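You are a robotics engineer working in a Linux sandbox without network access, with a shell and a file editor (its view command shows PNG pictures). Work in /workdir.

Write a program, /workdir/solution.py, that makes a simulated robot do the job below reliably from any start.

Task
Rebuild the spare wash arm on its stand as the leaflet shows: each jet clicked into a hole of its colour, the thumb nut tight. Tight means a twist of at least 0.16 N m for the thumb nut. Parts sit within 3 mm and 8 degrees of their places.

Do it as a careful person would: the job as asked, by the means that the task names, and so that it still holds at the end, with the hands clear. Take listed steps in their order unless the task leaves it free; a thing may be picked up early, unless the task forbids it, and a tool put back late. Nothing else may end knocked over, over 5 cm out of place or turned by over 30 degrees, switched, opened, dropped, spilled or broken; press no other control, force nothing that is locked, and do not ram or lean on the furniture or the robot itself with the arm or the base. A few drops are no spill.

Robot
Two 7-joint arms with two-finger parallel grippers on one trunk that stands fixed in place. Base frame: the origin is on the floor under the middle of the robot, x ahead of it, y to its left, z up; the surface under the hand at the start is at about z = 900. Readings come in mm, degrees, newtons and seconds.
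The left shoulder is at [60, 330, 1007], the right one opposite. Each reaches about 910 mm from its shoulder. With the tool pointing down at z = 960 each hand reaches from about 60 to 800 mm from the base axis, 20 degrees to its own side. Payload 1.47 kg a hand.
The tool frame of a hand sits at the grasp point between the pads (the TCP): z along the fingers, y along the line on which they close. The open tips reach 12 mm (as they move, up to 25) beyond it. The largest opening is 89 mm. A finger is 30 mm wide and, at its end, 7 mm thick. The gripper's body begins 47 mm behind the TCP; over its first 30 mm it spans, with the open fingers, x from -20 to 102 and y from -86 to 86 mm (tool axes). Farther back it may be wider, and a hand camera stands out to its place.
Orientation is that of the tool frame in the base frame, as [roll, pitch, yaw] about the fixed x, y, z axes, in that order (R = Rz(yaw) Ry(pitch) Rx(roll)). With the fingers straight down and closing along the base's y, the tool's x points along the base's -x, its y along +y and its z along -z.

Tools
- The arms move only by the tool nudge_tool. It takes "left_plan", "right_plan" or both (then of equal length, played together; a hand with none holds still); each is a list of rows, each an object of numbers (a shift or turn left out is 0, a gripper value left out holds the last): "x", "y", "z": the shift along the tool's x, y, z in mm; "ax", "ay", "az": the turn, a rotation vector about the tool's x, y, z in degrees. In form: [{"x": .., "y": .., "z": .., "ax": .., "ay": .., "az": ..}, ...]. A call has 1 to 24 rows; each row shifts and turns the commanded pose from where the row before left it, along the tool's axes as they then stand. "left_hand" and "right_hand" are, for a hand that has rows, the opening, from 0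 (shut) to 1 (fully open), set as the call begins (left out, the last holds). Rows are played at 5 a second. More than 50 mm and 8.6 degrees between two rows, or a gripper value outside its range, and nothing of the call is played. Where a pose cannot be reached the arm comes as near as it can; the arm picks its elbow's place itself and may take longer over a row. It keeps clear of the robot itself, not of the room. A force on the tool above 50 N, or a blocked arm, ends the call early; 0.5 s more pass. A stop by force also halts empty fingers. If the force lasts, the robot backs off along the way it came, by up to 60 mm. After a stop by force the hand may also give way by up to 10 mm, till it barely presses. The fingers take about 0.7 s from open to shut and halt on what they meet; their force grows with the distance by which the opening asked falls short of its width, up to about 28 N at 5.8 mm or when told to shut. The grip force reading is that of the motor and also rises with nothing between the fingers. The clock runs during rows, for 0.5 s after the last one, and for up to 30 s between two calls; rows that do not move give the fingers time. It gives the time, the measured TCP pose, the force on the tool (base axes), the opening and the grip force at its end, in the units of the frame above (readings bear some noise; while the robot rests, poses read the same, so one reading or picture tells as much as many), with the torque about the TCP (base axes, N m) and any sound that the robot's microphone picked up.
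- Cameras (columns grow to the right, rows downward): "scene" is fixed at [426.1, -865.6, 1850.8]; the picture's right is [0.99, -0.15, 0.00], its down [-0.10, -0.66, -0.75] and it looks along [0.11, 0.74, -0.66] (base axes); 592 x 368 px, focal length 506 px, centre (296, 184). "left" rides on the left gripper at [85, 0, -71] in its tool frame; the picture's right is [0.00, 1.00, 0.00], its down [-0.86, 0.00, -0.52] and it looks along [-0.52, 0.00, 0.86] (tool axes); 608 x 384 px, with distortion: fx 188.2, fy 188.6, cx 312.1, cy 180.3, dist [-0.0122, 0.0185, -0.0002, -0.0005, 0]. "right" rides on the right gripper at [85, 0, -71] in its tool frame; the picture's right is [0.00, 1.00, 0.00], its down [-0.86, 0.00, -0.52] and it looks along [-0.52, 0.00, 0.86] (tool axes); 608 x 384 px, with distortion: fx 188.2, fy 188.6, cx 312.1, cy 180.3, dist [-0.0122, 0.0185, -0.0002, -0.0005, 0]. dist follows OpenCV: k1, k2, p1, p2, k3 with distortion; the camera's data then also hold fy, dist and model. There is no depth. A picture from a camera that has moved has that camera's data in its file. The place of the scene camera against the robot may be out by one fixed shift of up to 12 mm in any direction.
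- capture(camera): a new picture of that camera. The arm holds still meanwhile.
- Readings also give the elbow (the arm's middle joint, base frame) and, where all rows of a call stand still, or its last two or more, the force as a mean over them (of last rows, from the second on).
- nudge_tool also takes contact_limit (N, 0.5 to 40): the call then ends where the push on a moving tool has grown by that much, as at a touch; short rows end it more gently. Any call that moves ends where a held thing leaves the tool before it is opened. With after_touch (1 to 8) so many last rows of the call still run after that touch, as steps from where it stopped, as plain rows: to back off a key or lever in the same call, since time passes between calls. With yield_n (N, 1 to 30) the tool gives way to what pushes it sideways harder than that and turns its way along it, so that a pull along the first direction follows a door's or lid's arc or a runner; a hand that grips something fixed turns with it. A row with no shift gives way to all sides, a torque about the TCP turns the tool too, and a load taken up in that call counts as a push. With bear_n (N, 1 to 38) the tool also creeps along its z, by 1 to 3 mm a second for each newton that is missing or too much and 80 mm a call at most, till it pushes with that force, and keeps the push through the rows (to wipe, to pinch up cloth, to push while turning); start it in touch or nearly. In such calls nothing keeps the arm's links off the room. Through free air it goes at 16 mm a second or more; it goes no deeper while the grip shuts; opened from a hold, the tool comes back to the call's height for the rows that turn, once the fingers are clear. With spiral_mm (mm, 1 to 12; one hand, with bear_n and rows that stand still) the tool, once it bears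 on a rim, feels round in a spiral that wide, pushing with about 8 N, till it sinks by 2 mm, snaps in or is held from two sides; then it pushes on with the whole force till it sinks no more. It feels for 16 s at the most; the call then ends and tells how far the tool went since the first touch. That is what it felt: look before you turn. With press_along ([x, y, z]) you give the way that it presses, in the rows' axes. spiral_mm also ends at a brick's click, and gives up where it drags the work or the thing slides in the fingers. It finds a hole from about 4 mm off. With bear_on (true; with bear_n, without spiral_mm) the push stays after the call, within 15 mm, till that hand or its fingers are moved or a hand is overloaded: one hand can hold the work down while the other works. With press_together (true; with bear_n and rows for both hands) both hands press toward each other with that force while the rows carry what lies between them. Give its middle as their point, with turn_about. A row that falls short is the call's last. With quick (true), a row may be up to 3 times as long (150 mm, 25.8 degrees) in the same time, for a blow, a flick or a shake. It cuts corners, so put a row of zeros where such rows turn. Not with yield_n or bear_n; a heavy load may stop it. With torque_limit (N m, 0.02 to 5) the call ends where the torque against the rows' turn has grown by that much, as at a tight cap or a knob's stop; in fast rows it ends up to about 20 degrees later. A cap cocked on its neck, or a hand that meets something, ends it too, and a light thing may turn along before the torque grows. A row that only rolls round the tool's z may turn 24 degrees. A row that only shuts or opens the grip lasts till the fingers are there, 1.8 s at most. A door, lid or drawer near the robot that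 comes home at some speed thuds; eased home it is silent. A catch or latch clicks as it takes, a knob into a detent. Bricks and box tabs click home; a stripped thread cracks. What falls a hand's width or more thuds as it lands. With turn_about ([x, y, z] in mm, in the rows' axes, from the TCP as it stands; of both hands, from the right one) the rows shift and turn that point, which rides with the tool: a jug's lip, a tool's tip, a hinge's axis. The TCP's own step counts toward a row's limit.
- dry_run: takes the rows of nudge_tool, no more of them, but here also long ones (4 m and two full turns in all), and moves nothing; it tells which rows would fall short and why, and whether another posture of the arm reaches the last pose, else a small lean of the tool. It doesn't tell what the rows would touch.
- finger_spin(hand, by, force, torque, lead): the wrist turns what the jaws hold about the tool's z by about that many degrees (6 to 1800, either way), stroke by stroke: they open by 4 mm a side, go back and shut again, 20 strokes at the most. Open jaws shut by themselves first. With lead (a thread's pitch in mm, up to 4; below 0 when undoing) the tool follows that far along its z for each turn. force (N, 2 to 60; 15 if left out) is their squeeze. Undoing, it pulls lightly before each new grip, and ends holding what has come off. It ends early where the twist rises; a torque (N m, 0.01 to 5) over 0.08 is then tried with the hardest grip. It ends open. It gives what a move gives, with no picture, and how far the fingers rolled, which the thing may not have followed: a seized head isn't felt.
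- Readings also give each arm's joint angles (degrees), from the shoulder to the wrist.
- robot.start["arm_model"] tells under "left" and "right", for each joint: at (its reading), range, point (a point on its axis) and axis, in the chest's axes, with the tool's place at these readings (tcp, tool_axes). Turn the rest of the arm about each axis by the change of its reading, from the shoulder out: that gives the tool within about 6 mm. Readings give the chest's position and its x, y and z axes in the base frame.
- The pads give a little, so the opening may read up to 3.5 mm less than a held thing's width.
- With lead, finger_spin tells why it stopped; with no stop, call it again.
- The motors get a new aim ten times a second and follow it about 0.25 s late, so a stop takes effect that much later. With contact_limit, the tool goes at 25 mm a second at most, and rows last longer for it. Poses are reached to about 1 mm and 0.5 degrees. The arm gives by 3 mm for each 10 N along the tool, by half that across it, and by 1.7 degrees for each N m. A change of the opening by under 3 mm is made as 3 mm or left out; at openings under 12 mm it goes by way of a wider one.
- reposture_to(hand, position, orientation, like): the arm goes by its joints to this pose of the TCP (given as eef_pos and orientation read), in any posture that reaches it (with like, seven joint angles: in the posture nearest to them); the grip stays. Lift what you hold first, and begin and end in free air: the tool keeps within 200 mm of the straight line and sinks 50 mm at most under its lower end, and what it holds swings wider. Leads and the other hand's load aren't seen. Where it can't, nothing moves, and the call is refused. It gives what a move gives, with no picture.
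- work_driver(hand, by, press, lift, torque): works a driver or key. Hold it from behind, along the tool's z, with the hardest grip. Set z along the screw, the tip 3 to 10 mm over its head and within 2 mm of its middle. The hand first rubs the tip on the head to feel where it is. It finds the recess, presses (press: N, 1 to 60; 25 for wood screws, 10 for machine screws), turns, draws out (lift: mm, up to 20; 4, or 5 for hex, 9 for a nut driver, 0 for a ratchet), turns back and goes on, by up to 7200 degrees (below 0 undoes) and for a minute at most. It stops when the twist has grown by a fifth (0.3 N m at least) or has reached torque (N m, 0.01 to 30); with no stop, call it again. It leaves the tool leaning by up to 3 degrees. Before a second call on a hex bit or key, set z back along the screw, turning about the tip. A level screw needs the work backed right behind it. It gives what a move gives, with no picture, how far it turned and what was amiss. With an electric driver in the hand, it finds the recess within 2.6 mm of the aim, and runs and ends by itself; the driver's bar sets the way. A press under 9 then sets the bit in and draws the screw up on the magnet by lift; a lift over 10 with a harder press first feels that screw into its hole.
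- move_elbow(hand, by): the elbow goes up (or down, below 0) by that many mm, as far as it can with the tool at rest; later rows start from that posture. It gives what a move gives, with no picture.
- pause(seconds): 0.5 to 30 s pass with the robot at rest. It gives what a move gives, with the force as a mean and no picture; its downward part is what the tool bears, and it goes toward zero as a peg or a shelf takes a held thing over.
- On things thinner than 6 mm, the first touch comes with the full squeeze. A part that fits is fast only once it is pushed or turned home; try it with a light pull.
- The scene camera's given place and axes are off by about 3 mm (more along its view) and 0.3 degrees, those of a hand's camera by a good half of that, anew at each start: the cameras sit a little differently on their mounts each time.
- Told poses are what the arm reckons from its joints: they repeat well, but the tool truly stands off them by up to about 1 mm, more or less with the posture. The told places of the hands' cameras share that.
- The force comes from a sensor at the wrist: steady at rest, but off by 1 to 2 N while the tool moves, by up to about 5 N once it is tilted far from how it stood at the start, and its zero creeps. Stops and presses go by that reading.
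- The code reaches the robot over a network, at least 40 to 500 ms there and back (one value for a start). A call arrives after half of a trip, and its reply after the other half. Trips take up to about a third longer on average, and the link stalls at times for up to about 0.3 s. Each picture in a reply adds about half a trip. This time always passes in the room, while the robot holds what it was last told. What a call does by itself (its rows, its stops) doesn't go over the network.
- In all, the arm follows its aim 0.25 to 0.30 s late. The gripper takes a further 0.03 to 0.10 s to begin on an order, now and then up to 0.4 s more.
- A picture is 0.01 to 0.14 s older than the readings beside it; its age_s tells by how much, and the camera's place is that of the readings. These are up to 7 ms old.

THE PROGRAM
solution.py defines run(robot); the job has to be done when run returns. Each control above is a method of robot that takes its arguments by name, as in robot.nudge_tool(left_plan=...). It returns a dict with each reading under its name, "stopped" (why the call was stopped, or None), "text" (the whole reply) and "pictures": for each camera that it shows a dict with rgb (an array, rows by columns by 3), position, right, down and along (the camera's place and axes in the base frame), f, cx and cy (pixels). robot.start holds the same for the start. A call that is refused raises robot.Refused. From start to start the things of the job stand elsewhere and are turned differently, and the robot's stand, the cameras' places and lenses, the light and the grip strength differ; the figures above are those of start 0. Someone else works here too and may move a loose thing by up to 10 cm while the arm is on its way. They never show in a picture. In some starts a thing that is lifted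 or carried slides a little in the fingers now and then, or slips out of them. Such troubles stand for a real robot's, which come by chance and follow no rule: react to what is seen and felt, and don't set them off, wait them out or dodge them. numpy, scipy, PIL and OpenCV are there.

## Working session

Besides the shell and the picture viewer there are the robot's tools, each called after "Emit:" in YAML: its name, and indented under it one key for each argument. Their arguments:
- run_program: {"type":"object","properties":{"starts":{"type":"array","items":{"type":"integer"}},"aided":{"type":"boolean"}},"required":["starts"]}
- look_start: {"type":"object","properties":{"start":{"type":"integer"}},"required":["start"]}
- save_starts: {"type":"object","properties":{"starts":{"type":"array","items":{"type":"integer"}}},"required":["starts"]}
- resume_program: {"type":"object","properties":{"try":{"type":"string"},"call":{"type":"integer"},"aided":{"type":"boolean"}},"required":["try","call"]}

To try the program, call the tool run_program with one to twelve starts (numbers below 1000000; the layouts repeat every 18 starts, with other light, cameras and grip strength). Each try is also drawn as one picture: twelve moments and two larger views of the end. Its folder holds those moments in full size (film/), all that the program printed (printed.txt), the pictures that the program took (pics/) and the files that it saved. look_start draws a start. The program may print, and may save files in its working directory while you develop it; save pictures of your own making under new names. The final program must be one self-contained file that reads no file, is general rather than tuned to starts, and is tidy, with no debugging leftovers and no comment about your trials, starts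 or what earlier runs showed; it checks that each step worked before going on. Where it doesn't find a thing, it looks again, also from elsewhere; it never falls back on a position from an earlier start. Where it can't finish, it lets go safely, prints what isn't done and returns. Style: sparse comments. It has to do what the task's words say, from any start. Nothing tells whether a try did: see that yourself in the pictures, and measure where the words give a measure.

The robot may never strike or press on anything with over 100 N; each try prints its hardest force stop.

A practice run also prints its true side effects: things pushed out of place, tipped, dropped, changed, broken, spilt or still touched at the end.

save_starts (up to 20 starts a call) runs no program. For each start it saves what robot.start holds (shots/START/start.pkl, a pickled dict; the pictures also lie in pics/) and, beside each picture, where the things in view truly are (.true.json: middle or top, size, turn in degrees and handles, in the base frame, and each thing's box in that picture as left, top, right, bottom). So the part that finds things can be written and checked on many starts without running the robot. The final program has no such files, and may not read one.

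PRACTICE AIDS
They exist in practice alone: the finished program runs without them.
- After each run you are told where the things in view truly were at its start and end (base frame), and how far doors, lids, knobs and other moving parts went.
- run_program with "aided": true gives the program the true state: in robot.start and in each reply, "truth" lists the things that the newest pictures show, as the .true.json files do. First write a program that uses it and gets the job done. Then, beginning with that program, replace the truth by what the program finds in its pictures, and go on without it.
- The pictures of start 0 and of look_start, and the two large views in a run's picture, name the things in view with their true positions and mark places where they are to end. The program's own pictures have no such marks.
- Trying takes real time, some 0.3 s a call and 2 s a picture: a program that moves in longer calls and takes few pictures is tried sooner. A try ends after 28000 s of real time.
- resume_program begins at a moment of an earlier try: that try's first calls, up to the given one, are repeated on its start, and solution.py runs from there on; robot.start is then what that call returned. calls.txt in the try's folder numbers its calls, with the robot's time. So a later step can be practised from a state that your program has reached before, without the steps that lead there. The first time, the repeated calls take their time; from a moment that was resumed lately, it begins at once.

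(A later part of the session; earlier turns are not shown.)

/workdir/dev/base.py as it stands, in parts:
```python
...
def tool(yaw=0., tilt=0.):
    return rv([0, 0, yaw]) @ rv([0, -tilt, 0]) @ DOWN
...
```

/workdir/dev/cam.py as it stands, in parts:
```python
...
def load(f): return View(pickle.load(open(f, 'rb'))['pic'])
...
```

```bash
cd /workdir; cut -c1-420 $(ls -d runs/* | tail -1)/printed.txt | grep -v "^left go.*\] op [0-9.]*  t [0-9.]* $"
```

```text
===== bearing ring
grip 0 38.0 28.1 [0.1, -0.3, 0.3] [589.5, 250.0, 926.1] None []
weight [-0.04, -0.04, -0.34]
left go [640.  106.  976.1] err [ 0.9  0.3 52.9] 0.3 F [0.7, 0.7, -0.6] op 38.0 stopped in row 8 (left hand): the force on the tool changed by as much t 18.2 
foot at 1002.9
stopped in row 3 (left hand): it sank and bears again, or is held from two sides; the commanded pose is now the measured one ['the left tool went since the first touch: [0.2, 0.0, 0.0]'] [641.4, 106.5, 971.6]
foot at 949.1
grip 52 52.0 0.1 [-0.1, 0.1, -0.1] [642.1, 106.6, 975.2] None []
   TRUE spindle stand [640.0, 106.0, 959.0] -87.0 0 [900.0, 1019.0]
   TRUE bearing ring [640.0, 107.0, 946.0] 25.0 0 [940.0, 952.0]
   TRUE spare wash arm [495.0, 82.0, 913.0] -87.0 0 [900.0, 926.0]
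   TRUE wash arm leaflet [883.0, 220.0, 1033.0] -79.0 0 [900.0, 1165.0]
===== spare wash arm
left go [ 495.   82. 1075.] err [38.   6.  -0.1] 22.8 F [0.3, 0.1, -0.2] op 68.0  t 37.0 ['left hand out of reach, approached as far as the arm can: row 9 (row 9: joint 7 at its end (1 is at the shoulder); short by 12.0 mm and 7.0 degrees)']
left go [495.  82. 962.] err [ 35.2   6.5 106.2] 21.7 F [-0.1, -0.2, -0.1] op 68.0  t 38.5 ['left hand out of reach, approached as far as the arm can: row 1 (row 1: joint 7 at its end (1 is at the shoulder); short by 33.0 mm and 6.0 degrees)']
left go [495.  82. 962.] err [ 35.3   6.5 106.5] 21.7 F [-0.1, -0.1, -0.1] op 68.0  t 39.2 ['left hand out of reach, approached as far as the arm can: row 1 (row 1: joint 7 at its end (1 is at the shoulder); short by 37.0 mm and 7.0 degrees)']
left go [495.  82. 962.] err [ 35.6   6.5 104.9] 21.7 F [-0.1, 0.1, -0.2] op 68.0  t 40.0 ['left hand out of reach, approached as far as the arm can: row 1 (row 1: joint 7 at its end (1 is at the shoulder); short by 36.0 mm and 7.0 degrees)']
left go [495.  82. 962.] err [ 34.3   6.8 103.4] 21.2 F [-0.2, 0.1, -0.1] op 68.0  t 40.8 ['left hand out of reach, approached as far as the arm can: row 1 (row 1: joint 7 at its end (1 is at the shoulder); short by 35.0 mm and 7.0 degrees)']
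left go [495.  82. 962.] err [ 33.4   7.  101.2] 21.2 F [-0.1, 0.0, -0.1] op 68.0  t 41.5 ['left hand out of reach, approached as far as the arm can: row 1 (row 1: joint 7 at its end (1 is at the shoulder); short by 35.0 mm and 7.0 degrees)']
left go [495.  82. 962.] err [33.3  6.6 99.3] 21.2 F [-0.3, 0.1, -0.4] op 68.0  t 42.3 ['left hand out of reach, approached as far as the arm can: row 1 (row 1: joint 7 at its end (1 is at the shoulder); short by 34.0 mm and 7.0 degrees)']
grip 0 0.0 21.5 [0.3, 0.2, -0.4] [523.7, 88.8, 1043.2] None []
left go [ 495.    82.  1178.2] err [  28.7    7.8 -137.5] 19.7 F [-0.3, -0.1, 0.0] op 0.0  t 48.8 ['left hand out of reach, approached as far as the arm can: row 1 (row 1: joint 7 at its end (1 is at the shoulder); short by 35.0 mm and 5.0 degrees)']
weight [-0.2, -0.07, 0.02]
left go [ 640.   106.  1178.2] err [-115.   -15.5 -137.2] 19.8 F [0.0, 0.0, 0.1] op 0.0  t 50.8 ['left hand out of reach, approached as far as the arm can: row 1 (row 1: joint 7 at its end (1 is at the shoulder); short by 35.0 mm and 4.0 degrees)']
left go [ 640.   106.  1167.2] err [-115.1  -15.6 -126.2] 19.8 F [0.0, -0.1, 0.0] op 0.0  t 51.5 ['left hand out of reach, approached as far as the arm can: row 1 (row 1: joint 7 at its end (1 is at the shoulder); short by 43.0 mm and 5.0 degrees)']
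left go [ 640.   106.  1167.2] err [-115.   -15.6 -126.2] 19.8 F [0.0, -0.2, -0.1] op 0.0  t 52.3 ['left hand out of reach, approached as far as the arm can: row 1 (row 1: joint 7 at its end (1 is at the shoulder); short by 43.0 mm and 5.0 degrees)']
left go [ 640.   106.  1167.2] err [-115.   -15.6 -126.2] 19.8 F [0.1, -0.1, 0.0] op 0.0  t 53.1 ['left hand out of reach, approached as far as the arm can: row 1 (row 1: joint 7 at its end (1 is at the shoulder); short by 43.0 mm and 5.0 degrees)']
left go [ 640.   106.  1167.2] err [-115.   -15.6 -126.2] 19.8 F [0.0, -0.1, 0.0] op 0.0  t 53.8 ['left hand out of reach, approached as far as the arm can: row 1 (row 1: joint 7 at its end (1 is at the shoulder); short by 43.0 mm and 5.0 degrees)']
left go [ 640.   106.  1167.2] err [-115.1  -15.6 -126.2] 19.8 F [0.0, -0.1, 0.0] op 0.0  t 54.6 ['left hand out of reach, approached as far as the arm can: row 1 (row 1: joint 7 at its end (1 is at the shoulder); short by 43.0 mm and 5.0 degrees)']
left go [ 640.   106.  1167.2] err [-115.   -15.6 -126.2] 19.8 F [-0.1, -0.2, -0.1] op 0.0  t 55.3 ['left hand out of reach, approached as far as the arm can: row 1 (row 1: joint 7 at its end (1 is at the shoulder); short by 43.0 mm and 5.0 degrees)']
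left go [ 640.   106.  1083.2] err [-114.9  -14.4  -42.2] 19.8 F [-0.1, -0.1, 0.1] op 0.0  t 56.9 ['left hand out of reach, approached as far as the arm can: row 1 (row 1: joint 7 at its end (1 is at the shoulder); short by 4.0 mm and 1.0 degrees)']
foot at 897.8
grip 66 66.0 0.0 [-0.1, -0.1, 0.1] [525.1, 91.5, 1040.9] None []
left go [ 525.1   91.5 1075. ] err [ -1.4   0.5 -12.6] 0.6 F [-0.4, 0.0, -0.2] op 66.0  t 59.6 ['left hand out of reach, approached as far as the arm can: row 1 (row 1: joint 7 at its end (1 is at the shoulder); short by 12.0 mm and 0.0 degrees)']
   TRUE spindle stand [640.0, 106.0, 959.0] -87.0 0 [900.0, 1019.0]
   TRUE spare wash arm [495.0, 82.0, 913.0] -87.0 0 [900.0, 926.0]
===== hub bush
grip 0 38.0 28.0 [0.0, 0.1, 0.1] [675.4, 349.9, 947.6] None []
weight [-0.06, -0.05, -0.22]
foot at 951.9
grip 52 52.0 0.0 [0.0, 0.0, 0.1] [640.2, 106.2, 993.7] None []
   TRUE spindle stand [640.0, 106.0, 959.0] -87.0 0 [900.0, 1019.0]
   TRUE spare wash arm [495.0, 82.0, 913.0] -87.0 0 [900.0, 926.0]
   TRUE hub bush [640.0, 106.0, 968.0] -90.0 0 [952.0, 984.0]
   TRUE wash arm leaflet [883.0, 220.0, 1033.0] -79.0 0 [900.0, 1165.0]
===== rinse rose
left go [675.  428.  927.2] err [ 1.1 -1.1  9.9] 0.9 F [-0.1, -0.1, 0.0] op 70.0 stopped in row 7 (left hand): the arm was blocked (forearm on somethin t 92.7 ['the left forearm leant on something, up to 51 N', 'hardest press of base, trunk or arm so far: 48 N', 'stops so far: 1']
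grip 0 0.0 22.8 [0.7, -0.3, 8.6] [676.8, 427.7, 941.9] None ['the left forearm leant on something, up to 9 N', 'hardest press of base, trunk or arm so far: 48 N', 'stops so far: 1']
left go [ 675.   428.  1072.9] err [ -0.2  -0.2 -36.8] 0.3 F [-0.1, 0.0, -0.2] op 0.0 stopped in row 3 (left hand): the held thing left the tool; the comman t 95.9 ['hardest press of base, trunk or arm so far: 48 N', 'stops so far: 1']
weight [-0.01, -0.23, -0.14]
left go [ 640.   106.  1072.9] err [0.7 1.2 0.7] 0.2 F [-0.1, -0.2, 0.0] op 0.0  t 100.2 ['hardest press of base, trunk or arm so far: 48 N', 'stops so far: 1']
left go [ 640.   106.  1061.9] err [-0.8 -0.4  0.6] 0.4 F [-0.5, -0.5, 0.0] op 0.0  t 100.9 ['hardest press of base, trunk or arm so far: 48 N', 'stops so far: 1']
left go [ 640.   106.  1061.9] err [ 0.4 -0.7 -0.4] 0.2 F [0.0, 0.1, -0.1] op 0.0  t 102.4 ['hardest press of base, trunk or arm so far: 48 N', 'stops so far: 1']
left go [ 640.   106.  1061.9] err [-0.5 -0.5 -0.4] 0.2 F [-0.1, 0.2, 0.0] op 0.0  t 103.2 ['hardest press of base, trunk or arm so far: 48 N', 'stops so far: 1']
left go [ 640.   106.  1061.9] err [ 0.7  0.6 -0.2] 0.4 F [0.1, 0.2, 0.3] op 0.0  t 104.0 ['hardest press of base, trunk or arm so far: 48 N', 'stops so far: 1']
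left go [ 640.   106.  1061.9] err [-0.6 -0.5  0.9] 0.2 F [0.0, -0.1, -0.1] op 0.0  t 104.8 ['hardest press of base, trunk or arm so far: 48 N', 'stops so far: 1']
left go [ 640.   106.  1061.9] err [ 0.1  0.3 -0.1] 0.3 F [-0.3, -0.3, 0.0] op 0.0  t 105.5 ['hardest press of base, trunk or arm so far: 48 N', 'stops so far: 1']
left go [ 640.   106.  1017.9] err [ 0.   0.8 25. ] 0.4 F [0.3, -0.4, 0.4] op 0.0 stopped in row 7 (left hand): the force on the tool changed by as much t 107.6 ['hardest press of base, trunk or arm so far: 48 N', 'stops so far: 1']
foot at 1005.0000000000001
None ['the left tool went since the first touch: [-1.7, 0.1, 0.0]', 'hardest press of base, trunk or arm so far: 48 N', 'stops so far: 1'] [638.2, 106.9, 1042.7]
left go [ 638.2  106.9 1017.9] err [-0.7  0.7 24.8] 0.4 F [0.8, 0.2, 1.0] op 0.0 stopped in row 3 (left hand): the force on the tool changed by as much t 125.9 ['hardest press of base, trunk or arm so far: 48 N', 'stops so far: 1']
foot at 1004.8000000000001
grip 68 68.0 0.0 [-0.1, -0.1, 0.0] [637.4, 108.2, 1042.8] None ['hardest press of base, trunk or arm so far: 48 N', 'stops so far: 1']
left go [ 637.4  108.2 1075. ] err [ 0.3 -0.7 -1.1] 0.0 F [-0.1, 0.0, -0.1] op 68.0  t 129.4 ['hardest press of base, trunk or arm so far: 48 N', 'stops so far: 1']
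   TRUE spindle stand [640.0, 106.0, 959.0] -87.0 0 [900.0, 1019.0]
   TRUE spare wash arm [495.0, 82.0, 913.0] -87.0 0 [900.0, 926.0]
   TRUE rinse rose [674.0, 436.0, 911.0] -90.0 0 [904.0, 918.0]
   TRUE wash arm leaflet [883.0, 220.0, 1033.0] -79.0 0 [900.0, 1165.0]
===== thumb nut
left go [ 585.  430. 1075.] err [-1.3  0.2  0.3] 0.3 F [0.1, -0.5, -0.1] op 50.0  t 131.7 ['hardest press of base, trunk or arm so far: 48 N', 'stops so far: 1']
left go [585.  430.  962.1] err [ 1.2  0.3 23.5] 0.3 F [0.1, 0.1, 0.1] op 50.0 stopped in row 3 (left hand): the arm was blocked (forearm on somethin t 133.0 ['the left forearm leant on something, up to 45 N', 'hardest press of base, trunk or arm so far: 48 N', 'stops so far: 2']
left go [585.  430.  962.1] err [ 1.4 -1.3 24.4] 1.2 F [-0.1, -0.1, -0.1] op 50.0 stopped in row 1 (left hand): the arm was blocked (forearm on somethin t 133.9 ['the left forearm leant on something, up to 48 N', 'hardest press of base, trunk or arm so far: 48 N', 'stops so far: 3']
left go [585.  430.  962.1] err [ 2.5 -2.6 25.4] 1.7 F [-0.3, -0.1, 0.1] op 50.0 stopped in row 1 (left hand): the arm was blocked (forearm on somethin t 134.8 ['the left forearm leant on something, up to 45 N', 'hardest press of base, trunk or arm so far: 48 N', 'stops so far: 4']
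left go [585.  430.  962.1] err [ 2.7 -3.1 25.3] 2.0 F [-0.3, -0.2, 0.0] op 50.0 stopped in row 1 (left hand): the arm was blocked (forearm on somethin t 135.7 ['the left forearm leant on something, up to 45 N', 'hardest press of base, trunk or arm so far: 48 N', 'stops so far: 5']
left go [585.  430.  962.1] err [ 2.3 -4.1 24.9] 2.2 F [0.2, -0.6, -0.1] op 50.0 stopped in row 1 (left hand): the arm was blocked (forearm on somethin t 136.6 ['the left forearm leant on something, up to 41 N', 'hardest press of base, trunk or arm so far: 48 N', 'stops so far: 6']
left go [585.  430.  962.1] err [ 2.4 -4.5 23.9] 2.1 F [-0.2, -0.4, 0.0] op 50.0 stopped in row 1 (left hand): the arm was blocked (forearm on somethin t 137.5 ['the left forearm leant on something, up to 42 N', 'hardest press of base, trunk or arm so far: 48 N', 'stops so far: 7']
left go [585.  430.  932.1] err [ 2.5 -8.  54.8] 3.2 F [-0.2, -0.7, -0.1] op 50.0 stopped in row 4 (left hand): the arm was blocked (forearm on somethin t 138.6 ['the left forearm leant on something, up to 57 N', 'hardest press of base, trunk or arm so far: 56 N', 'stops so far: 8']
grip 0 0.0 21.0 [0.0, 0.0, 0.1] [587.6, 423.5, 986.6] None ['the left forearm leant on something, up to 24 N', 'hardest press of base, trunk or arm so far: 56 N', 'stops so far: 8']
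left go [ 585.   430.  1117.6] err [ 0.2  0.  -0.2] 0.4 F [0.1, 0.4, -0.8] op 0.0  t 142.4 ['hardest press of base, trunk or arm so far: 56 N', 'stops so far: 8']
weight [-0.08, -0.06, -0.19]
left go [ 640.   106.  1117.6] err [-2.6 11.5  0.4] 0.4 F [0.1, 0.3, 0.1] op 0.0  t 145.9 ['left hand out of reach, approached as far as the arm can: row 8 (row 8: the arm is stretched; short by 11.0 mm and 0.0 degrees)', 'hardest press of base, trunk or arm so far: 56 N', 'stops so far: 8']
left go [ 640.   106.  1106.6] err [ 0.1 -1.   0.1] 0.2 F [0.0, 0.1, 0.0] op 0.0  t 146.7 ['hardest press of base, trunk or arm so far: 56 N', 'stops so far: 8']
left go [ 640.   106.  1106.6] err [0.4 0.2 0.1] 0.2 F [0.0, 0.1, 0.0] op 0.0  t 147.4 ['hardest press of base, trunk or arm so far: 56 N', 'stops so far: 8']
left go [ 640.   106.  1106.6] err [-0.7  0.   0.1] 0.3 F [0.0, 0.2, 0.0] op 0.0  t 148.2 ['hardest press of base, trunk or arm so far: 56 N', 'stops so far: 8']
left go [ 640.   106.  1106.6] err [ 0.4  0.1 -0.8] 0.2 F [0.0, 0.0, 0.0] op 0.0  t 149.0 ['hardest press of base, trunk or arm so far: 56 N', 'stops so far: 8']
left go [ 640.   106.  1106.6] err [0.3 0.  0. ] 0.2 F [0.1, 0.1, 0.0] op 0.0  t 149.7 ['hardest press of base, trunk or arm so far: 56 N', 'stops so far: 8']
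left go [ 640.   106.  1082.6] err [ 0.  -0.2  0.7] 0.2 F [-0.1, 0.1, 0.1] op 0.0  t 151.8 ['hardest press of base, trunk or arm so far: 56 N', 'stops so far: 8']
foot at 1000.6999999999999
the jaws are shut, and hold nothing ['hardest press of base, trunk or arm so far: 56 N', 'stops so far: 8', 'fingers rolled: 0.0', 'strokes: 0'] [640.2, 106.1, 1082.9] [180.0, 0.1, -179.8] 0.0 153.8
   TRUE spindle stand [640.0, 106.0, 959.0] -87.0 0 [900.0, 1019.0]
   TRUE spare wash arm [495.0, 82.0, 913.0] -87.0 0 [900.0, 926.0]
   TRUE thumb nut [585.0, 430.0, 913.0] -90.0 0 [904.0, 922.0]
   TRUE wash arm leaflet [883.0, 220.0, 1033.0] -79.0 0 [900.0, 1165.0]
the jaws are shut, and hold nothing ['hardest press of base, trunk or arm so far: 56 N', 'stops so far: 8', 'fingers rolled: 0.0', 'strokes: 0'] [640.2, 106.1, 1082.9] [180.0, 0.1, -179.8] 0.0 155.9
   TRUE spindle stand [640.0, 106.0, 959.0] -87.0 0 [900.0, 1019.0]
   TRUE spare wash arm [495.0, 82.0, 913.0] -87.0 0 [900.0, 926.0]
   TRUE thumb nut [585.0, 430.0, 913.0] -90.0 0 [904.0, 922.0]
   TRUE wash arm leaflet [883.0, 220.0, 1033.0] -79.0 0 [900.0, 1165.0]
the jaws are shut, and hold nothing ['hardest press of base, trunk or arm so far: 56 N', 'stops so far: 8', 'fingers rolled: 0.0', 'strokes: 0'] [640.2, 106.1, 1082.9] [180.0, 0.1, -179.8] 0.0 158.1
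   TRUE spindle stand [640.0, 106.0, 959.0] -87.0 0 [900.0, 1019.0]
   TRUE spare wash arm [495.0, 82.0, 913.0] -87.0 0 [900.0, 926.0]
   TRUE thumb nut [585.0, 430.0, 913.0] -90.0 0 [904.0, 922.0]
   TRUE wash arm leaflet [883.0, 220.0, 1033.0] -79.0 0 [900.0, 1165.0]
grip 48 47.5 0.1 [0.0, 0.0, -0.1] [640.2, 106.1, 1082.9] None ['hardest press of base, trunk or arm so far: 56 N', 'stops so far: 8']
left go [ 640.2  106.1 1075. ] err [-0.3  0.4  0.5] 0.0 F [0.0, 0.3, 0.0] op 47.5  t 160.8 ['hardest press of base, trunk or arm so far: 56 N', 'stops so far: 8']
   TRUE spindle stand [640.0, 106.0, 959.0] -87.0 0 [900.0, 1019.0]
   TRUE spare wash arm [495.0, 82.0, 913.0] -87.0 0 [900.0, 926.0]
   TRUE thumb nut [585.0, 430.0, 913.0] -90.0 0 [904.0, 922.0]
   TRUE wash arm leaflet [883.0, 220.0, 1033.0] -79.0 0 [900.0, 1165.0]
```

View /workdir/runs/004_start0/film.png

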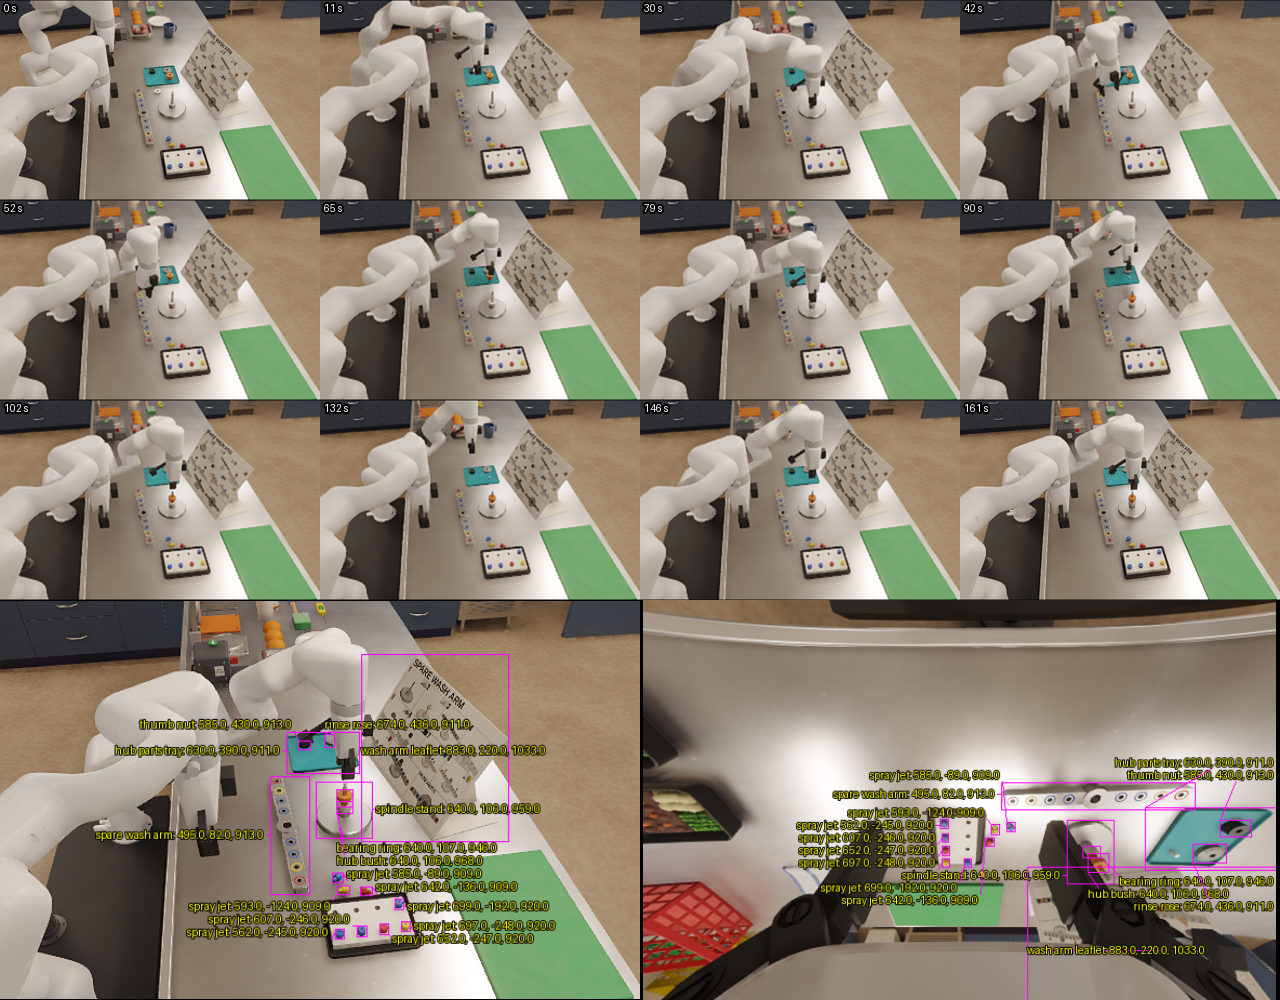

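```bash
cd /workdir; python3 -c "
import pickle,glob,os
for f in sorted(glob.glob('runs/004_start0/*.pkl'),key=lambda f:pickle.load(open(f,'rb'))['read']['t'])+glob.glob('runs/002_start0/*.pkl'):
    r=pickle.load(open(f,'rb'))['read']; h='right' if 'jets' in f or 'shut' in f else 'left'
    print(os.path.basename(f)[:-4].ljust(11),r[h+'_eef_pos'],r[h+'_orientation'],r[h+'_joint angles'],r[h+'_elbow'])
"
```

```text
held_ring   [588.3, 249.6, 1060.9] [179.9, 0.1, -180.0] [25.0, 11.6, -18.6, 87.9, 3.6, 81.0, -173.8] [164.1, 300.0, 1284.1]
over_ring   [640.2, 106.1, 1049.6] [179.9, 0.1, -180.0] [28.4, 32.9, -12.1, 58.7, 6.4, 88.9, -162.0] [243.0, 243.9, 1225.0]
after_ring  [641.8, 106.6, 1074.7] [179.9, 0.1, 179.9] [25.6, 35.5, -8.8, 49.9, 5.0, 94.9, -161.2] [255.1, 245.0, 1215.2]
held_arm    [523.6, 89.7, 1041.0] [-178.9, 0.0, 112.7] [-12.4, 91.8, 138.7, 86.8, -94.7, 138.3, -175.3] [355.1, 359.1, 1036.9]
over_arm    [525.0, 90.4, 1041.0] [-178.5, -0.3, 112.7] [-14.0, 89.9, 136.2, 85.9, -91.9, 136.2, -175.5] [353.0, 366.2, 1045.0]
after_arm   [523.7, 92.0, 1062.4] [-178.5, -0.3, 113.3] [-14.4, 85.4, 134.9, 82.6, -88.7, 135.3, -175.4] [348.9, 366.0, 1068.0]
held_bush   [674.8, 350.2, 1078.5] [-179.9, 0.2, -179.9] [-26.3, 74.8, 131.5, 49.3, -106.8, 130.7, -157.4] [323.1, 416.1, 1117.1]
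over_bush   [639.9, 105.7, 1066.9] [179.7, 0.4, 179.7] [-4.0, 74.6, 127.7, 49.4, -104.1, 128.3, -134.7] [336.0, 307.9, 1115.9]
after_bush  [639.7, 106.3, 1074.9] [-179.9, -0.1, -179.9] [-2.9, 72.5, 126.4, 45.9, -102.9, 128.0, -135.6] [331.9, 302.0, 1124.8]
held_rose   [674.7, 427.8, 1036.1] [-179.9, 0.2, -179.8] [-36.6, 81.4, 131.1, 57.3, -106.8, 128.7, -161.7] [312.0, 467.9, 1084.8]
over_rose   [640.1, 106.3, 1061.8] [-179.9, 0.0, 179.7] [-4.7, 75.2, 127.3, 50.2, -103.1, 127.8, -134.3] [338.0, 311.1, 1112.1]
after_rose  [637.7, 107.5, 1073.9] [-180.0, -0.1, 179.8] [-4.9, 71.5, 122.6, 47.4, -97.9, 126.3, -134.8] [332.1, 309.2, 1126.9]
held_nut    [585.0, 429.7, 1117.8] [179.9, -0.2, 179.8] [-46.7, 75.9, 135.7, 69.2, -91.6, 137.5, -152.4] [275.1, 505.0, 1115.1]
over_nut    [640.3, 106.0, 1106.6] [180.0, 0.0, 179.8] [7.2, 61.9, 115.0, 24.7, -100.1, 125.7, -145.2] [300.0, 252.0, 1163.8]
after_nut   [639.9, 106.5, 1075.5] [180.0, 0.1, -179.8] [-4.9, 69.5, 118.5, 45.8, -94.3, 124.4, -134.9] [329.1, 307.0, 1133.0]
arm1        [530.3, 199.8, 971.2] [-179.8, -0.1, -180.0] [14.3, 3.4, 1.1, 112.2, 0.2, 64.4, -164.6] [126.9, 311.9, 1295.9]
stand0      [639.3, 107.0, 1061.3] [179.8, -0.2, -179.8] [17.9, 33.5, 5.6, 55.1, -3.2, 91.7, -157.3] [253.9, 262.0, 1222.0]
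arm0        [529.3, 82.9, 979.2] [-179.8, 0.2, 179.8] [22.3, 11.0, 6.0, 101.5, -1.1, 67.3, -151.7] [157.0, 284.0, 1284.8]
leaf2       [738.9, 151.5, 1171.5] [-180.0, 45.2, -179.8] [17.9, 15.3, -0.6, 83.8, -19.9, 38.8, -151.6] [181.9, 291.0, 1276.0]
hub1        [611.0, 390.6, 974.5] [-179.6, 30.0, -179.7] [-99.8, 12.3, 93.7, 128.3, -18.6, 23.5, -173.9] [102.1, 396.9, 1293.9]
jets2       [600.0, -219.8, 974.7] [179.8, 35.2, -179.9] [35.3, -2.5, -24.0, 132.5, -25.8, 16.5, -146.5] [101.1, -327.1, 1301.8]
leaf1       [741.2, 300.0, 1170.9] [-179.8, 45.2, -179.7] [5.1, 9.9, -2.4, 92.1, -3.0, 32.9, -175.1] [161.9, 322.8, 1287.1]
leaf4       [698.8, 152.5, 1070.0] [-179.8, 45.1, 179.7] [17.5, 9.7, -1.0, 106.9, -30.6, 22.4, -139.5] [157.0, 299.9, 1287.0]
jets0       [620.9, -119.3, 959.2] [-180.0, 0.0, -179.9] [50.9, 31.4, -40.8, 83.2, 20.8, 73.1, -171.9] [204.1, -206.9, 1236.1]
stand1      [560.4, 105.6, 990.6] [-179.9, 19.8, -179.6] [22.6, 2.1, 4.3, 116.5, -12.9, 44.2, -144.9] [116.9, 302.1, 1298.1]
leaf0       [559.8, 199.7, 1149.1] [179.8, 29.6, 179.9] [51.0, -15.6, -28.5, 111.7, -21.9, 55.7, -150.2] [58.0, 373.0, 1302.1]
ring0       [609.5, 249.5, 961.1] [179.5, -0.1, -180.0] [9.9, 16.8, -1.5, 96.5, 0.0, 66.8, -171.5] [193.0, 308.0, 1271.9]
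leaf3       [701.8, 297.9, 1069.1] [-179.9, 45.0, -180.0] [4.6, 5.3, -1.9, 114.7, -6.7, 15.2, -171.5] [139.0, 325.0, 1294.0]
hub0        [639.3, 389.8, 984.2] [179.9, -0.1, -180.0] [-36.2, 26.2, 39.2, 85.4, -17.0, 74.5, -175.4] [213.9, 400.8, 1252.1]
shut        [600.4, -221.0, 1074.2] [179.8, -0.3, 179.9] [31.1, 16.6, -24.5, 79.8, 7.1, 85.3, -173.1] [182.0, -282.1, 1273.9]
jets1       [659.1, -221.3, 975.2] [-179.9, 0.0, 179.7] [25.5, 29.0, -20.8, 78.2, 10.2, 74.7, -175.3] [234.9, -267.0, 1239.1]
```

```bash
cd /workdir/dev; cat > kin.py <<'E'
import numpy as np
from scipy.spatial.transform import Rotation as Rot
def spin(axis, rad):
    x, y, z = axis
    K = np.array([[0, -z, y], [z, 0, -x], [-y, x, 0]])
    return np.eye(3) + np.sin(rad) * K + (1 - np.cos(rad)) * K @ K
def rotvec(R):
    return Rot.from_matrix(R).as_rotvec()
class Chain:
    def __init__(s, start, side):
        m = start['arm_model'][side]
        C, o = np.array(start['chest axes'], float).T, np.array(start['chest position'], float)
        s.at = np.array(m['at'], float); s.range = np.array(m['range'], float)
        s.point = np.array(m['point']) @ C.T + o
        s.axis = np.array(m['axis']) @ C.T; s.axis /= np.linalg.norm(s.axis, axis=1)[:, None]
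        s.tcp = C @ m['tcp'] + o
        s.R = Rot.from_matrix(C @ np.array(m['tool_axes']).T).as_matrix()
    def fk(s, q):
        R, t = np.eye(3), np.zeros(3); P, A = [], []
        for p, a, d in zip(s.point, s.axis, np.radians(q - s.at)):
            P.append(R @ p + t); A.append(R @ a)
            T = spin(a, d); t = t + R @ (p - T @ p); R = R @ T
        return R @ s.tcp + t, R @ s.R, np.array(P), np.array(A)
    def ik(s, q, p, R, steps=12, lift=0.0):
        q = np.array(q, float)
        for i in range(steps):
            p0, R0, P, A = s.fk(q)
            e = np.r_[p - p0, 200 * rotvec(R @ R0.T)]
            if np.abs(e).max() < .2 and (not lift or i > 2): return q, True
            J = np.vstack([np.cross(A, p0 - P).T, 200 * A.T])
            Ji = J.T @ np.linalg.inv(J @ J.T + 25 * np.eye(6))
            dq = Ji @ e
            if lift and i < 3:
                n = np.linalg.svd(J)[2][-1]
                up = np.cross(A[:3], P[3] - P[:3])[:, 2] @ n[:3]
                dq += n * np.clip(up * lift, -.1, .1)
            q += np.degrees(dq) * min(1, .4 / max(np.abs(dq).max(), 1e-9))
        return q, np.abs(e).max() < 1
E
cat > t1.py <<'E'
from kin import *
from base import *
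import pickle,glob
st=pickle.load(open('../shots/0/start.pkl','rb'))
C={h:Chain(st,h) for h in ['left','right']}
for f in glob.glob('../runs/004_start0/*ar*.pkl')+glob.glob('../runs/002_start0/j*.pkl')+glob.glob('../runs/002_start0/h*.pkl'):
    r=pickle.load(open(f,'rb'))['read']; h='right' if 'jets' in f or 'shut' in f else 'left'
    p,R,P,A=C[h].fk(np.array(r[h+'_joint angles']))
    print(np.round(p-r[h+'_eef_pos'],1),np.round(np.degrees(rotvec(R@Rot.from_euler('xyz',r[h+'_orientation'],degrees=True).as_matrix().T)),1),np.round(P[3]-r[h+'_elbow']))
c=C['right']
def follow(c,q,p,R,n=20):
    p0,R0,_,_=c.fk(q); w=rotvec(R@R0.T); ok=True
    for i in range(1,n+1):
        q,k=c.ik(q,p0+(p-p0)*i/n,Rot.from_rotvec(w*i/n).as_matrix()@R0,lift=.003); ok&=k
    return q,ok
for P in [(600,-120,985),(600,200,985),(480,-200,945)]:
  print(P)
  for az in [0,30,45,60,90,120,-30,-60,-90]:
    # fingers point along az, camera side up
    q,_=follow(c,c.at,np.array(P,float),tool(-90))
    for t in [0,80]:
        q,ok=follow(c,q,np.array(P,float),tool(az-180,-t))
    _,_,J,_=c.fk(q)
    print('  ',az,ok,np.round(q),'elbow',np.round(J[3]),'wrist',np.round(J[5]))
E
python3 t1.py
```

```text
[-0.3  0.4  0. ] [-0.1  0.   0. ] [-0. -1.  0.]
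[-0.1  0.3 -0.1] [-0.  -0.   0.1] [-1.  0.  0.]
[-0.2 -0.2 -0.5] [0. 0. 0.] [-0. -0. -1.]
[ 0.  -0.   0.2] [ 0.  -0.1 -0. ] [-0. -0. -0.]
[-0.2  0.5 -0. ] [-0. -0.  0.] [0. 0. 0.]
[-0.2  0.4  0.1] [0. 0. 0.] [-0. -0.  0.]
[-0.3  0.   0. ] [-0.1 -0.1  0. ] [-1.  0. -0.]
[-0.4  0.1 -0.1] [ 0.1 -0.  -0.1] [-1.  0. -0.]
(600, -120, 985)
   0 True [  36.    3.   -6.  135. -137.   45.  153.] elbow [ 118. -295. 1297.] wrist [ 369. -155. 1094.]
   30 True [  19.    1.   -1.  136.  161.   38. -167.] elbow [ 116. -311. 1298.] wrist [ 392. -220. 1101.]
   45 True [  11.    4.    1.  135.  133.   47. -150.] elbow [ 129. -316. 1296.] wrist [ 409. -257. 1093.]
   60 True [   3.    9.    2.  129.  110.   59. -141.] elbow [ 156. -323. 1288.] wrist [ 442. -298. 1086.]
   90 True [  -6.   26.    4.  106.   79.   84. -131.] elbow [ 235. -346. 1247.] wrist [ 543. -354. 1077.]
   120 True [  -5.   51.    5.   65.   62.  112. -123.] elbow [ 321. -350. 1149.] wrist [ 663. -356. 1069.]
   -30 True [ 48.  15.  -6. 121. -95.  69. 136.] elbow [ 149. -239. 1276.] wrist [ 371.  -49. 1082.]
   -60 True [ 49.  35.  -5.  91. -71.  95. 128.] elbow [ 201. -172. 1215.] wrist [ 431.   54. 1074.]
   -90 True [  50.   79.  -38.   22.  -36.  124. -255.] elbow [ 275. -125. 1023.] wrist [ 526.  119. 1047.]
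(600, 200, 985)
   0 True [  58.   61. -182.  -43.   95.   55.  100.] elbow [ 181. -134. 1196.] wrist [ 359.  125. 1040.]
   30 True [ 87.  57. -53. 102.  16. -34.  33.] elbow [ 114.  -69. 1138.] wrist [401.  37. 965.]
   45 True [ 43.  43.   2. 101.  -1. -44.  -1.] elbow [ 233. -167. 1186.] wrist [418.  19. 953.]
   60 True [  43.   53.  183.  -53.  -72.   15. -114.] elbow [ 209. -195. 1226.] wrist [ 421.   29. 1059.]
   90 True [ 31.  61. 182. -42. -95.  56. -99.] elbow [ 260. -212. 1193.] wrist [ 525.  -41. 1040.]
   120 False [ 15.  87.  81.  23.  -1.  82. -89.] elbow [ 329. -203. 1015.] wrist [ 646.  -53. 1026.]
   -30 False [  66.   91. -144.   10.   64.   89.   83.] elbow [ 209.  -75. 1042.] wrist [ 343.  249. 1021.]
   -60 False [ 76.  83. -70.  29.  -3. 106.  95.] elbow [ 178.  -57. 1023.] wrist [ 349.  249. 1028.]
   -90 False [  74.   77.  -51.   36.   -5.  127. -253.] elbow [ 182.  -61. 1039.] wrist [ 382.  228. 1025.]
(480, -200, 945)
   0 True [-91. -32. 129. 166.  35. -70.  24.] elbow [ 103. -148. 1238.] wrist [ 225. -231.  920.]
   30 True [ 144.  -25. -143.  166.  -27.  -79.  -17.] elbow [ 211. -399. 1254.] wrist [ 248. -309.  916.]
   45 True [  13.  -13.  -16.  161.  123.   57. -155.] elbow [  45. -348. 1304.] wrist [ 294. -341. 1056.]
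   60 True [  10.   -5.  -20.  153.  101.   70. -149.] elbow [  87. -344. 1303.] wrist [ 330. -381. 1052.]
   90 True [  -0.   15.  -16.  129.   74.   94. -146.] elbow [ 184. -345. 1277.] wrist [ 437. -432. 1050.]
   120 True [ -11.   33.    1.  100.   53.  110. -144.] elbow [ 259. -369. 1225.] wrist [ 557. -424. 1048.]
   -30 True [ 23.  -2.  23. 150. -96.  74. 148.] elbow [  87. -296. 1301.] wrist [ 259. -119. 1051.]
   -60 True [ 36.  18.  15. 125. -71.  97. 146.] elbow [ 163. -239. 1271.] wrist [ 327.  -20. 1050.]
   -90 True [  46.   35.   -3.   96.  -50.  113. -217.] elbow [ 209. -179. 1215.] wrist [ 434.   33. 1048.]
```

```bash
cd /workdir/dev; cat > mot.py <<'E'
import cv2, pickle
def rv(v): return Rot.from_rotvec(v, degrees=True).as_matrix()
DOWN = np.diag([-1., 1., -1.])
def tool(yaw=0., tilt=0.):
    return rv([0, 0, yaw]) @ rv([0, -tilt, 0]) @ DOWN
def reach(op): return float(np.interp(op, [0, 8, 18, 27, 40, 53, 71, 89], [24.2, 24.5, 24.6, 24.6, 23.7, 21.9, 17.9, 12.0]))
def extra(o): return [l[:160] for l in o['text'].split('\n') if not l.startswith(('left_', 'right_', 'chest', 't:', 'left joints', 'right joints', 'stop', 'hardest', 'taken'))]
class Link:
    def __init__(s, robot): s.r = robot; s.last = dict(robot.start); s.n = 0
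    def call(s, name, **k):
        o = getattr(s.r, name)(**k); s.n += 1
        s.last.update(o)
        if o['stopped'] or extra(o): print('   [%d %s]' % (s.n, name), (o['stopped'] or '')[:110], extra(o))
        return o
class Hand:
    def __init__(s, link, side):
        s.link, s.side = link, side
        s.chain = Chain(link.r.start if 'arm_model' in link.r.start else MODEL, side)
    def read(s, k): return s.link.last[s.side + '_' + k]
    pos = property(lambda s: np.array(s.read('eef_pos'), float))
    rot = property(lambda s: Rot.from_euler('xyz', s.read('orientation'), degrees=True).as_matrix())
    joints = property(lambda s: np.array(s.read('joint angles'), float))
    def play(s, rows, width=None, **k):
        if width is not None: k[s.side + '_hand'] = float(np.clip(width / 89, 0, 1))
        for i in range(0, len(rows), 24):
            o = s.link.call('nudge_tool', **{s.side + '_plan': rows[i:i + 24]}, **k)
            if o['stopped']: break
        return o
    def route(s, p, R, step):
        p0, R0 = s.pos, s.rot
        D = R0.T @ R
        ax = np.cross([0, 0, 1.], D[:, 2]); n = np.linalg.norm(ax)
        swing = ax / n * np.degrees(np.arctan2(n, D[2, 2])) if n > 1e-9 else np.zeros(3)
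        T = rv(swing).T @ D
        twist = np.degrees(np.arctan2(T[1, 0], T[0, 0]))
        best = None
        for tw in (twist, twist - np.copysign(360, twist)):
            n = int(max(1, np.ceil(np.linalg.norm(p - p0) / step), np.ceil(np.hypot(np.linalg.norm(swing), tw) / 8)))
            poses = [(p0 + (p - p0) * i / n, R0 @ rv(swing * i / n) @ rv([0, 0, tw * i / n])) for i in range(n + 1)]
            q, margin = s.joints, 180
            for a, B in poses[1:]:
                q, ok = s.chain.ik(q, a, B)
                margin = min(margin, (q - s.chain.range[:, 0]).min(), (s.chain.range[:, 1] - q).min(), 180 if ok else -90)
            if best is None or margin > best[0] + 15: best = margin, poses, q
            if margin > 0: break
        return best
    def move(s, p, R=None, step=45., **k):
        p = np.array(p, float); R = s.rot if R is None else R
        margin, poses, q = s.route(p, R, step)
        rows = [dict(zip(('x', 'y', 'z', 'ax', 'ay', 'az'), map(float, [*(A.T @ (b - a)), *np.degrees(rotvec(A.T @ B))]))) for (a, A), (b, B) in zip(poses, poses[1:])]
        o = s.play(rows, **k)
        if margin < 0 or (np.linalg.norm(s.pos - p) > 4 and not o['stopped']): print('   !! margin', round(margin), 'err', np.round(s.pos - p), np.round(q), s.joints)
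        return o
    def exact(s, p, R=None, tol=.35):
        R = s.rot if R is None else R
        for i in range(7):
            if s.move(p, R)['stopped'] or np.linalg.norm((s.pos - p)[:2]) < tol: break
    def grip(s, mm):
        return s.play([{}] * 4, width=mm)
    def weigh(s):
        return np.array(s.link.call('pause', seconds=.6)[s.side + '_mean force'])
    def snap(s, name):
        pic = s.link.call('capture', camera=s.side)['pictures'][s.side]
        pickle.dump(dict(pic=pic, read={k: v for k, v in s.link.last.items() if k != 'pictures'}), open(name + '.pkl', 'wb'))
        cv2.imwrite(name + '.png', pic['rgb'][..., ::-1])
        return pic
    def show(s, *names, near=None):
        for t in s.link.last['truth']:
            if any(n in t['name'] for n in names) and (near is None or np.linalg.norm(np.array(t['centre']) - near) < 30): print('   TRUE', t['name'], t['centre'], t['yaw'], t['tilt'], t['foot_top_z'])
E
python3 -c "
import pickle
d=pickle.load(open('../shots/0/start.pkl','rb'))
print('MODEL =',{k:d[k] for k in ['arm_model','chest axes','chest position']})" >> mot.py
cat > e4.py <<'E'
def run(robot):
    k = Link(robot); h = Hand(k, 'left'); r = Hand(k, 'right')
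    r.move([350, -330, 1150], tool(-90))
    T = {t['name']: t for t in robot.start['truth']}
    S = np.array(T['spindle stand']['centre'][:2])
    for name, dia, foot, tip, end in [('bearing ring', 38, 900, 901.5, 945), ('spare wash arm', 52, 900, 910, 940), ('hub bush', 38, 904, 924, 950), ('rinse rose', 54, 904, 905.5, 980), ('thumb nut', 34, 904, 908, 1000)]:
        print('=====', name)
        c = T[name]['centre'][:2]
        R = tool(T[name]['yaw'] % 180) if 'arm' in name else tool(90)
        z = tip + reach(dia)
        h.move([*c, 1075], R, width=dia + 12)
        h.exact([*c, z + 30], R)
        h.move([*c, z], R, step=5, contact_limit=5)
        w0 = h.weigh()
        h.grip(0)
        off = h.pos[2] - foot
        h.move([*c, 1035 + off], R)
        print('weight', h.weigh() - w0, h.read('opening'), h.joints)
        h.snap('held_' + name.split()[-1])
        if 'arm' in name: R = tool(90)
        h.move([*S, 1035 + off], R)
        h.exact([*S, 1024 + off], R)
        h.snap('over_' + name.split()[-1])
        h.move([*S, end + off], R, step=4, contact_limit=5)
        print('foot at', h.pos[2] - off)
        if h.pos[2] - off > end + 14 and 'nut' not in name:
            h.play([{}] * 3, bear_n=10, spiral_mm=4)
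            print('foot at', h.pos[2] - off, h.pos)
            h.move([*h.pos[:2], end + off], R, step=4, contact_limit=5)
            print('foot at', h.pos[2] - off)
        if 'nut' in name:
            for i in range(4):
                o = k.call('finger_spin', hand='left', by=1800, lead=1.5, torque=.25); print(o['text'] if i == 0 else '', h.pos, o['left_orientation'], o['left_opening'], o['t'])
                h.snap('spin%d' % i); h.show('nut', 'stand', 'arm')
                if 'twist' in o['text']: break
        h.grip(dia + 14)
        h.move([*h.pos[:2], 1075])
        h.snap('after_' + name.split()[-1])
        h.show(name, 'stand', 'arm')
    h.move([350, 330, 1150], tool(90))
    print('calls', k.n)
E
cat kin.py mot.py e4.py > ../solution.py; cat > ../pr.sh <<'E'
#!/bin/bash
cut -c1-${1:-260} $(ls -d /workdir/runs/* | tail -1)/printed.txt
E
chmod +x ../pr.sh
```

```text
(no output)
```

Emit:
run_program:
  starts: [0]
  aided: true

```text
start 0: the program ran to its end; ended at 385 s after 115 calls; force stops 0; side effects: none; picture: runs/005_start0/film.png
truly, at the start (base frame, mm): spindle stand middle [640.0, 106.0, 959.0], turned -87.0 degrees; bearing ring middle [589.0, 250.0, 906.0], turned 27.0 degrees; spare wash arm middle [495.0, 82.0, 913.0], turned -87.0 degrees; hub bush middle [675.0, 350.0, 920.0], turned -90.0 degrees; rinse rose middle [675.0, 428.0, 911.0], turned -90.0 degrees; thumb nut middle [585.0, 430.0, 913.0], turned -90.0 degrees; spray jet middle [607.0, -246.0, 920.0], turned -91.0 degrees; spray jet middle [585.0, -89.0, 909.0], turned -143.0 degrees; spray jet middle [593.0, -124.0, 909.0], turned 97.0 degrees; spray jet middle [652.0, -247.0, 920.0], turned -91.0 degrees; spray jet middle [699.0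, -192.0, 920.0], turned -91.0 degrees; spray jet middle [562.0, -245.0, 920.0], turned -91.0 degrees; spray jet middle [697.0, -248.0, 920.0], turned -91.0 degrees; spray jet middle [642.0, -136.0, 909.0], turned -28.0 degrees; jet tray middle [631.0, -218.0, 910.0], turned -91.0 degrees
truly, at the end (base frame, mm): spindle stand middle [640.0, 106.0, 959.0], turned -87.0 degrees; spare wash arm middle [640.0, 106.0, 965.0], turned -91.0 degrees; hub bush middle [640.0, 106.0, 987.0], turned -92.0 degrees; rinse rose middle [641.0, 107.0, 1010.0], turned -124.0 degrees; thumb nut middle [640.0, 106.0, 1026.0], turned 176.0 degrees; spray jet middle [607.0, -246.0, 920.0], turned -91.0 degrees; spray jet middle [585.0, -89.0, 909.0], turned -143.0 degrees; spray jet middle [593.0, -124.0, 909.0], turned 97.0 degrees; spray jet middle [652.0, -247.0, 920.0], turned -91.0 degrees; spray jet middle [699.0, -192.0, 920.0], turned -91.0 degrees; spray jet middle [562.0, -245.0, 920.0], turned -91.0 degrees; spray jet middle [697.0, -248.0, 920.0], turned -91.0 degrees; spray jet middle [642.0, -136.0, 909.0], turned -28.0 degrees; hub parts tray middle [630.0, 390.0, 911.0], turned -90.0 degrees; jet tray middle [631.0, -218.0, 910.0], turned -91.0 degrees
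contact_force: [0.0, 0.0, 0.0]
left_mean force: [0.01, 0.01, 0.13]
left_ft_torque: [0.01, -0.01, 0.02]
left_opening: 50.8
left_grasp_force: 0.1
left_joint angles: [7.4, 32.9, 22.2, 60.8, -11.6, 88.0, -153.6]
left_elbow: [255.9, 284.9, 1226.8]
right_eef_pos: [350.0, -330.2, 1149.9]
right_orientation: [179.9, -0.2, 90.1]
right_contact_force: [0.0, -0.5, 0.1]
right_mean force: [0.03, -0.45, 0.08]
right_ft_torque: [0.09, 0.0, 0.0]
right_opening: 88.8
right_grasp_force: 0.1
right_joint angles: [36.2, -37.6, -21.8, 116.4, -13.1, 98.7, -73.5]
right_elbow: [-41.9, -428.9, 1269.0]
chest position: [-0.2, -0.0, 1006.8]
chest axes: [[1.0, 0.0, 0.0], [0.0, 1.0, 0.0], [0.0, 0.0, 1.0]]
fingers rolled: 990.0
strokes: 7 [ 639.2  108.6 1046. ] [-179.7, 0.2, 179.7] 50.8 196.4
   TRUE spindle stand [640.0, 106.0, 959.0] -87.0 0 [900.0, 1019.0]
   TRUE spare wash arm [640.0, 106.0, 965.0] -91.0 0 [952.0, 978.0]
   TRUE thumb nut [640.0, 108.0, 1026.0] 1.0 0 [1017.0, 1035.0]
   TRUE wash arm leaflet [883.0, 220.0, 1033.0] -79.0 0 [900.0, 1165.0]
   [106 finger_spin]  ['fingers rolled: 900.0', 'strokes: 6']
 [ 640.1  107.1 1047.2] [-179.4, 0.1, 178.8] 50.8 257.5
   TRUE spindle stand [640.0, 106.0, 959.0] -87.0 0 [900.0, 1019.0]
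   TRUE spare wash arm [640.0, 106.0, 965.0] -91.0 0 [952.0, 978.0]
   TRUE thumb nut [640.0, 106.0, 1026.0] 180.0 0 [1017.0, 1035.0]
   TRUE wash arm leaflet [883.0, 220.0, 1033.0] -79.0 0 [900.0, 1165.0]
   [108 finger_spin]  ['fingers rolled: 910.0', 'strokes: 6']
 [ 640.3  106.8 1046.7] [-179.6, 0.4, 167.8] 50.8 318.9
   TRUE spindle stand [640.0, 106.0, 959.0] -87.0 0 [900.0, 1019.0]
   TRUE spare wash arm [640.0, 106.0, 965.0] -91.0 0 [952.0, 978.0]
   TRUE thumb nut [640.0, 107.0, 1026.0] -12.0 0 [1017.0, 1035.0]
   TRUE wash arm leaflet [883.0, 220.0, 1033.0] -79.0 0 [900.0, 1165.0]
   [110 finger_spin]  ['fingers rolled: 890.0', 'strokes: 6']
 [ 639.8  106.3 1046.9] [-179.5, 0.3, 177.1] 50.8 379.8
   TRUE spindle stand [640.0, 106.0, 959.0] -87.0 0 [900.0, 1019.0]
   TRUE spare wash arm [640.0, 106.0, 965.0] -91.0 0 [952.0, 978.0]
   TRUE thumb nut [640.0, 106.0, 1026.0] 176.0 1 [1017.0, 1035.0]
   TRUE wash arm leaflet [883.0, 220.0, 1033.0] -79.0 0 [900.0, 1165.0]
   TRUE spindle stand [640.0, 106.0, 959.0] -87.0 0 [900.0, 1019.0]
   TRUE spare wash arm [640.0, 106.0, 965.0] -91.0 0 [952.0, 978.0]
   TRUE thumb nut [640.0, 106.0, 1026.0] 176.0 1 [1017.0, 1035.0]
   TRUE wash arm leaflet [883.0, 220.0, 1033.0] -79.0 0 [900.0, 1165.0]
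calls 115
```

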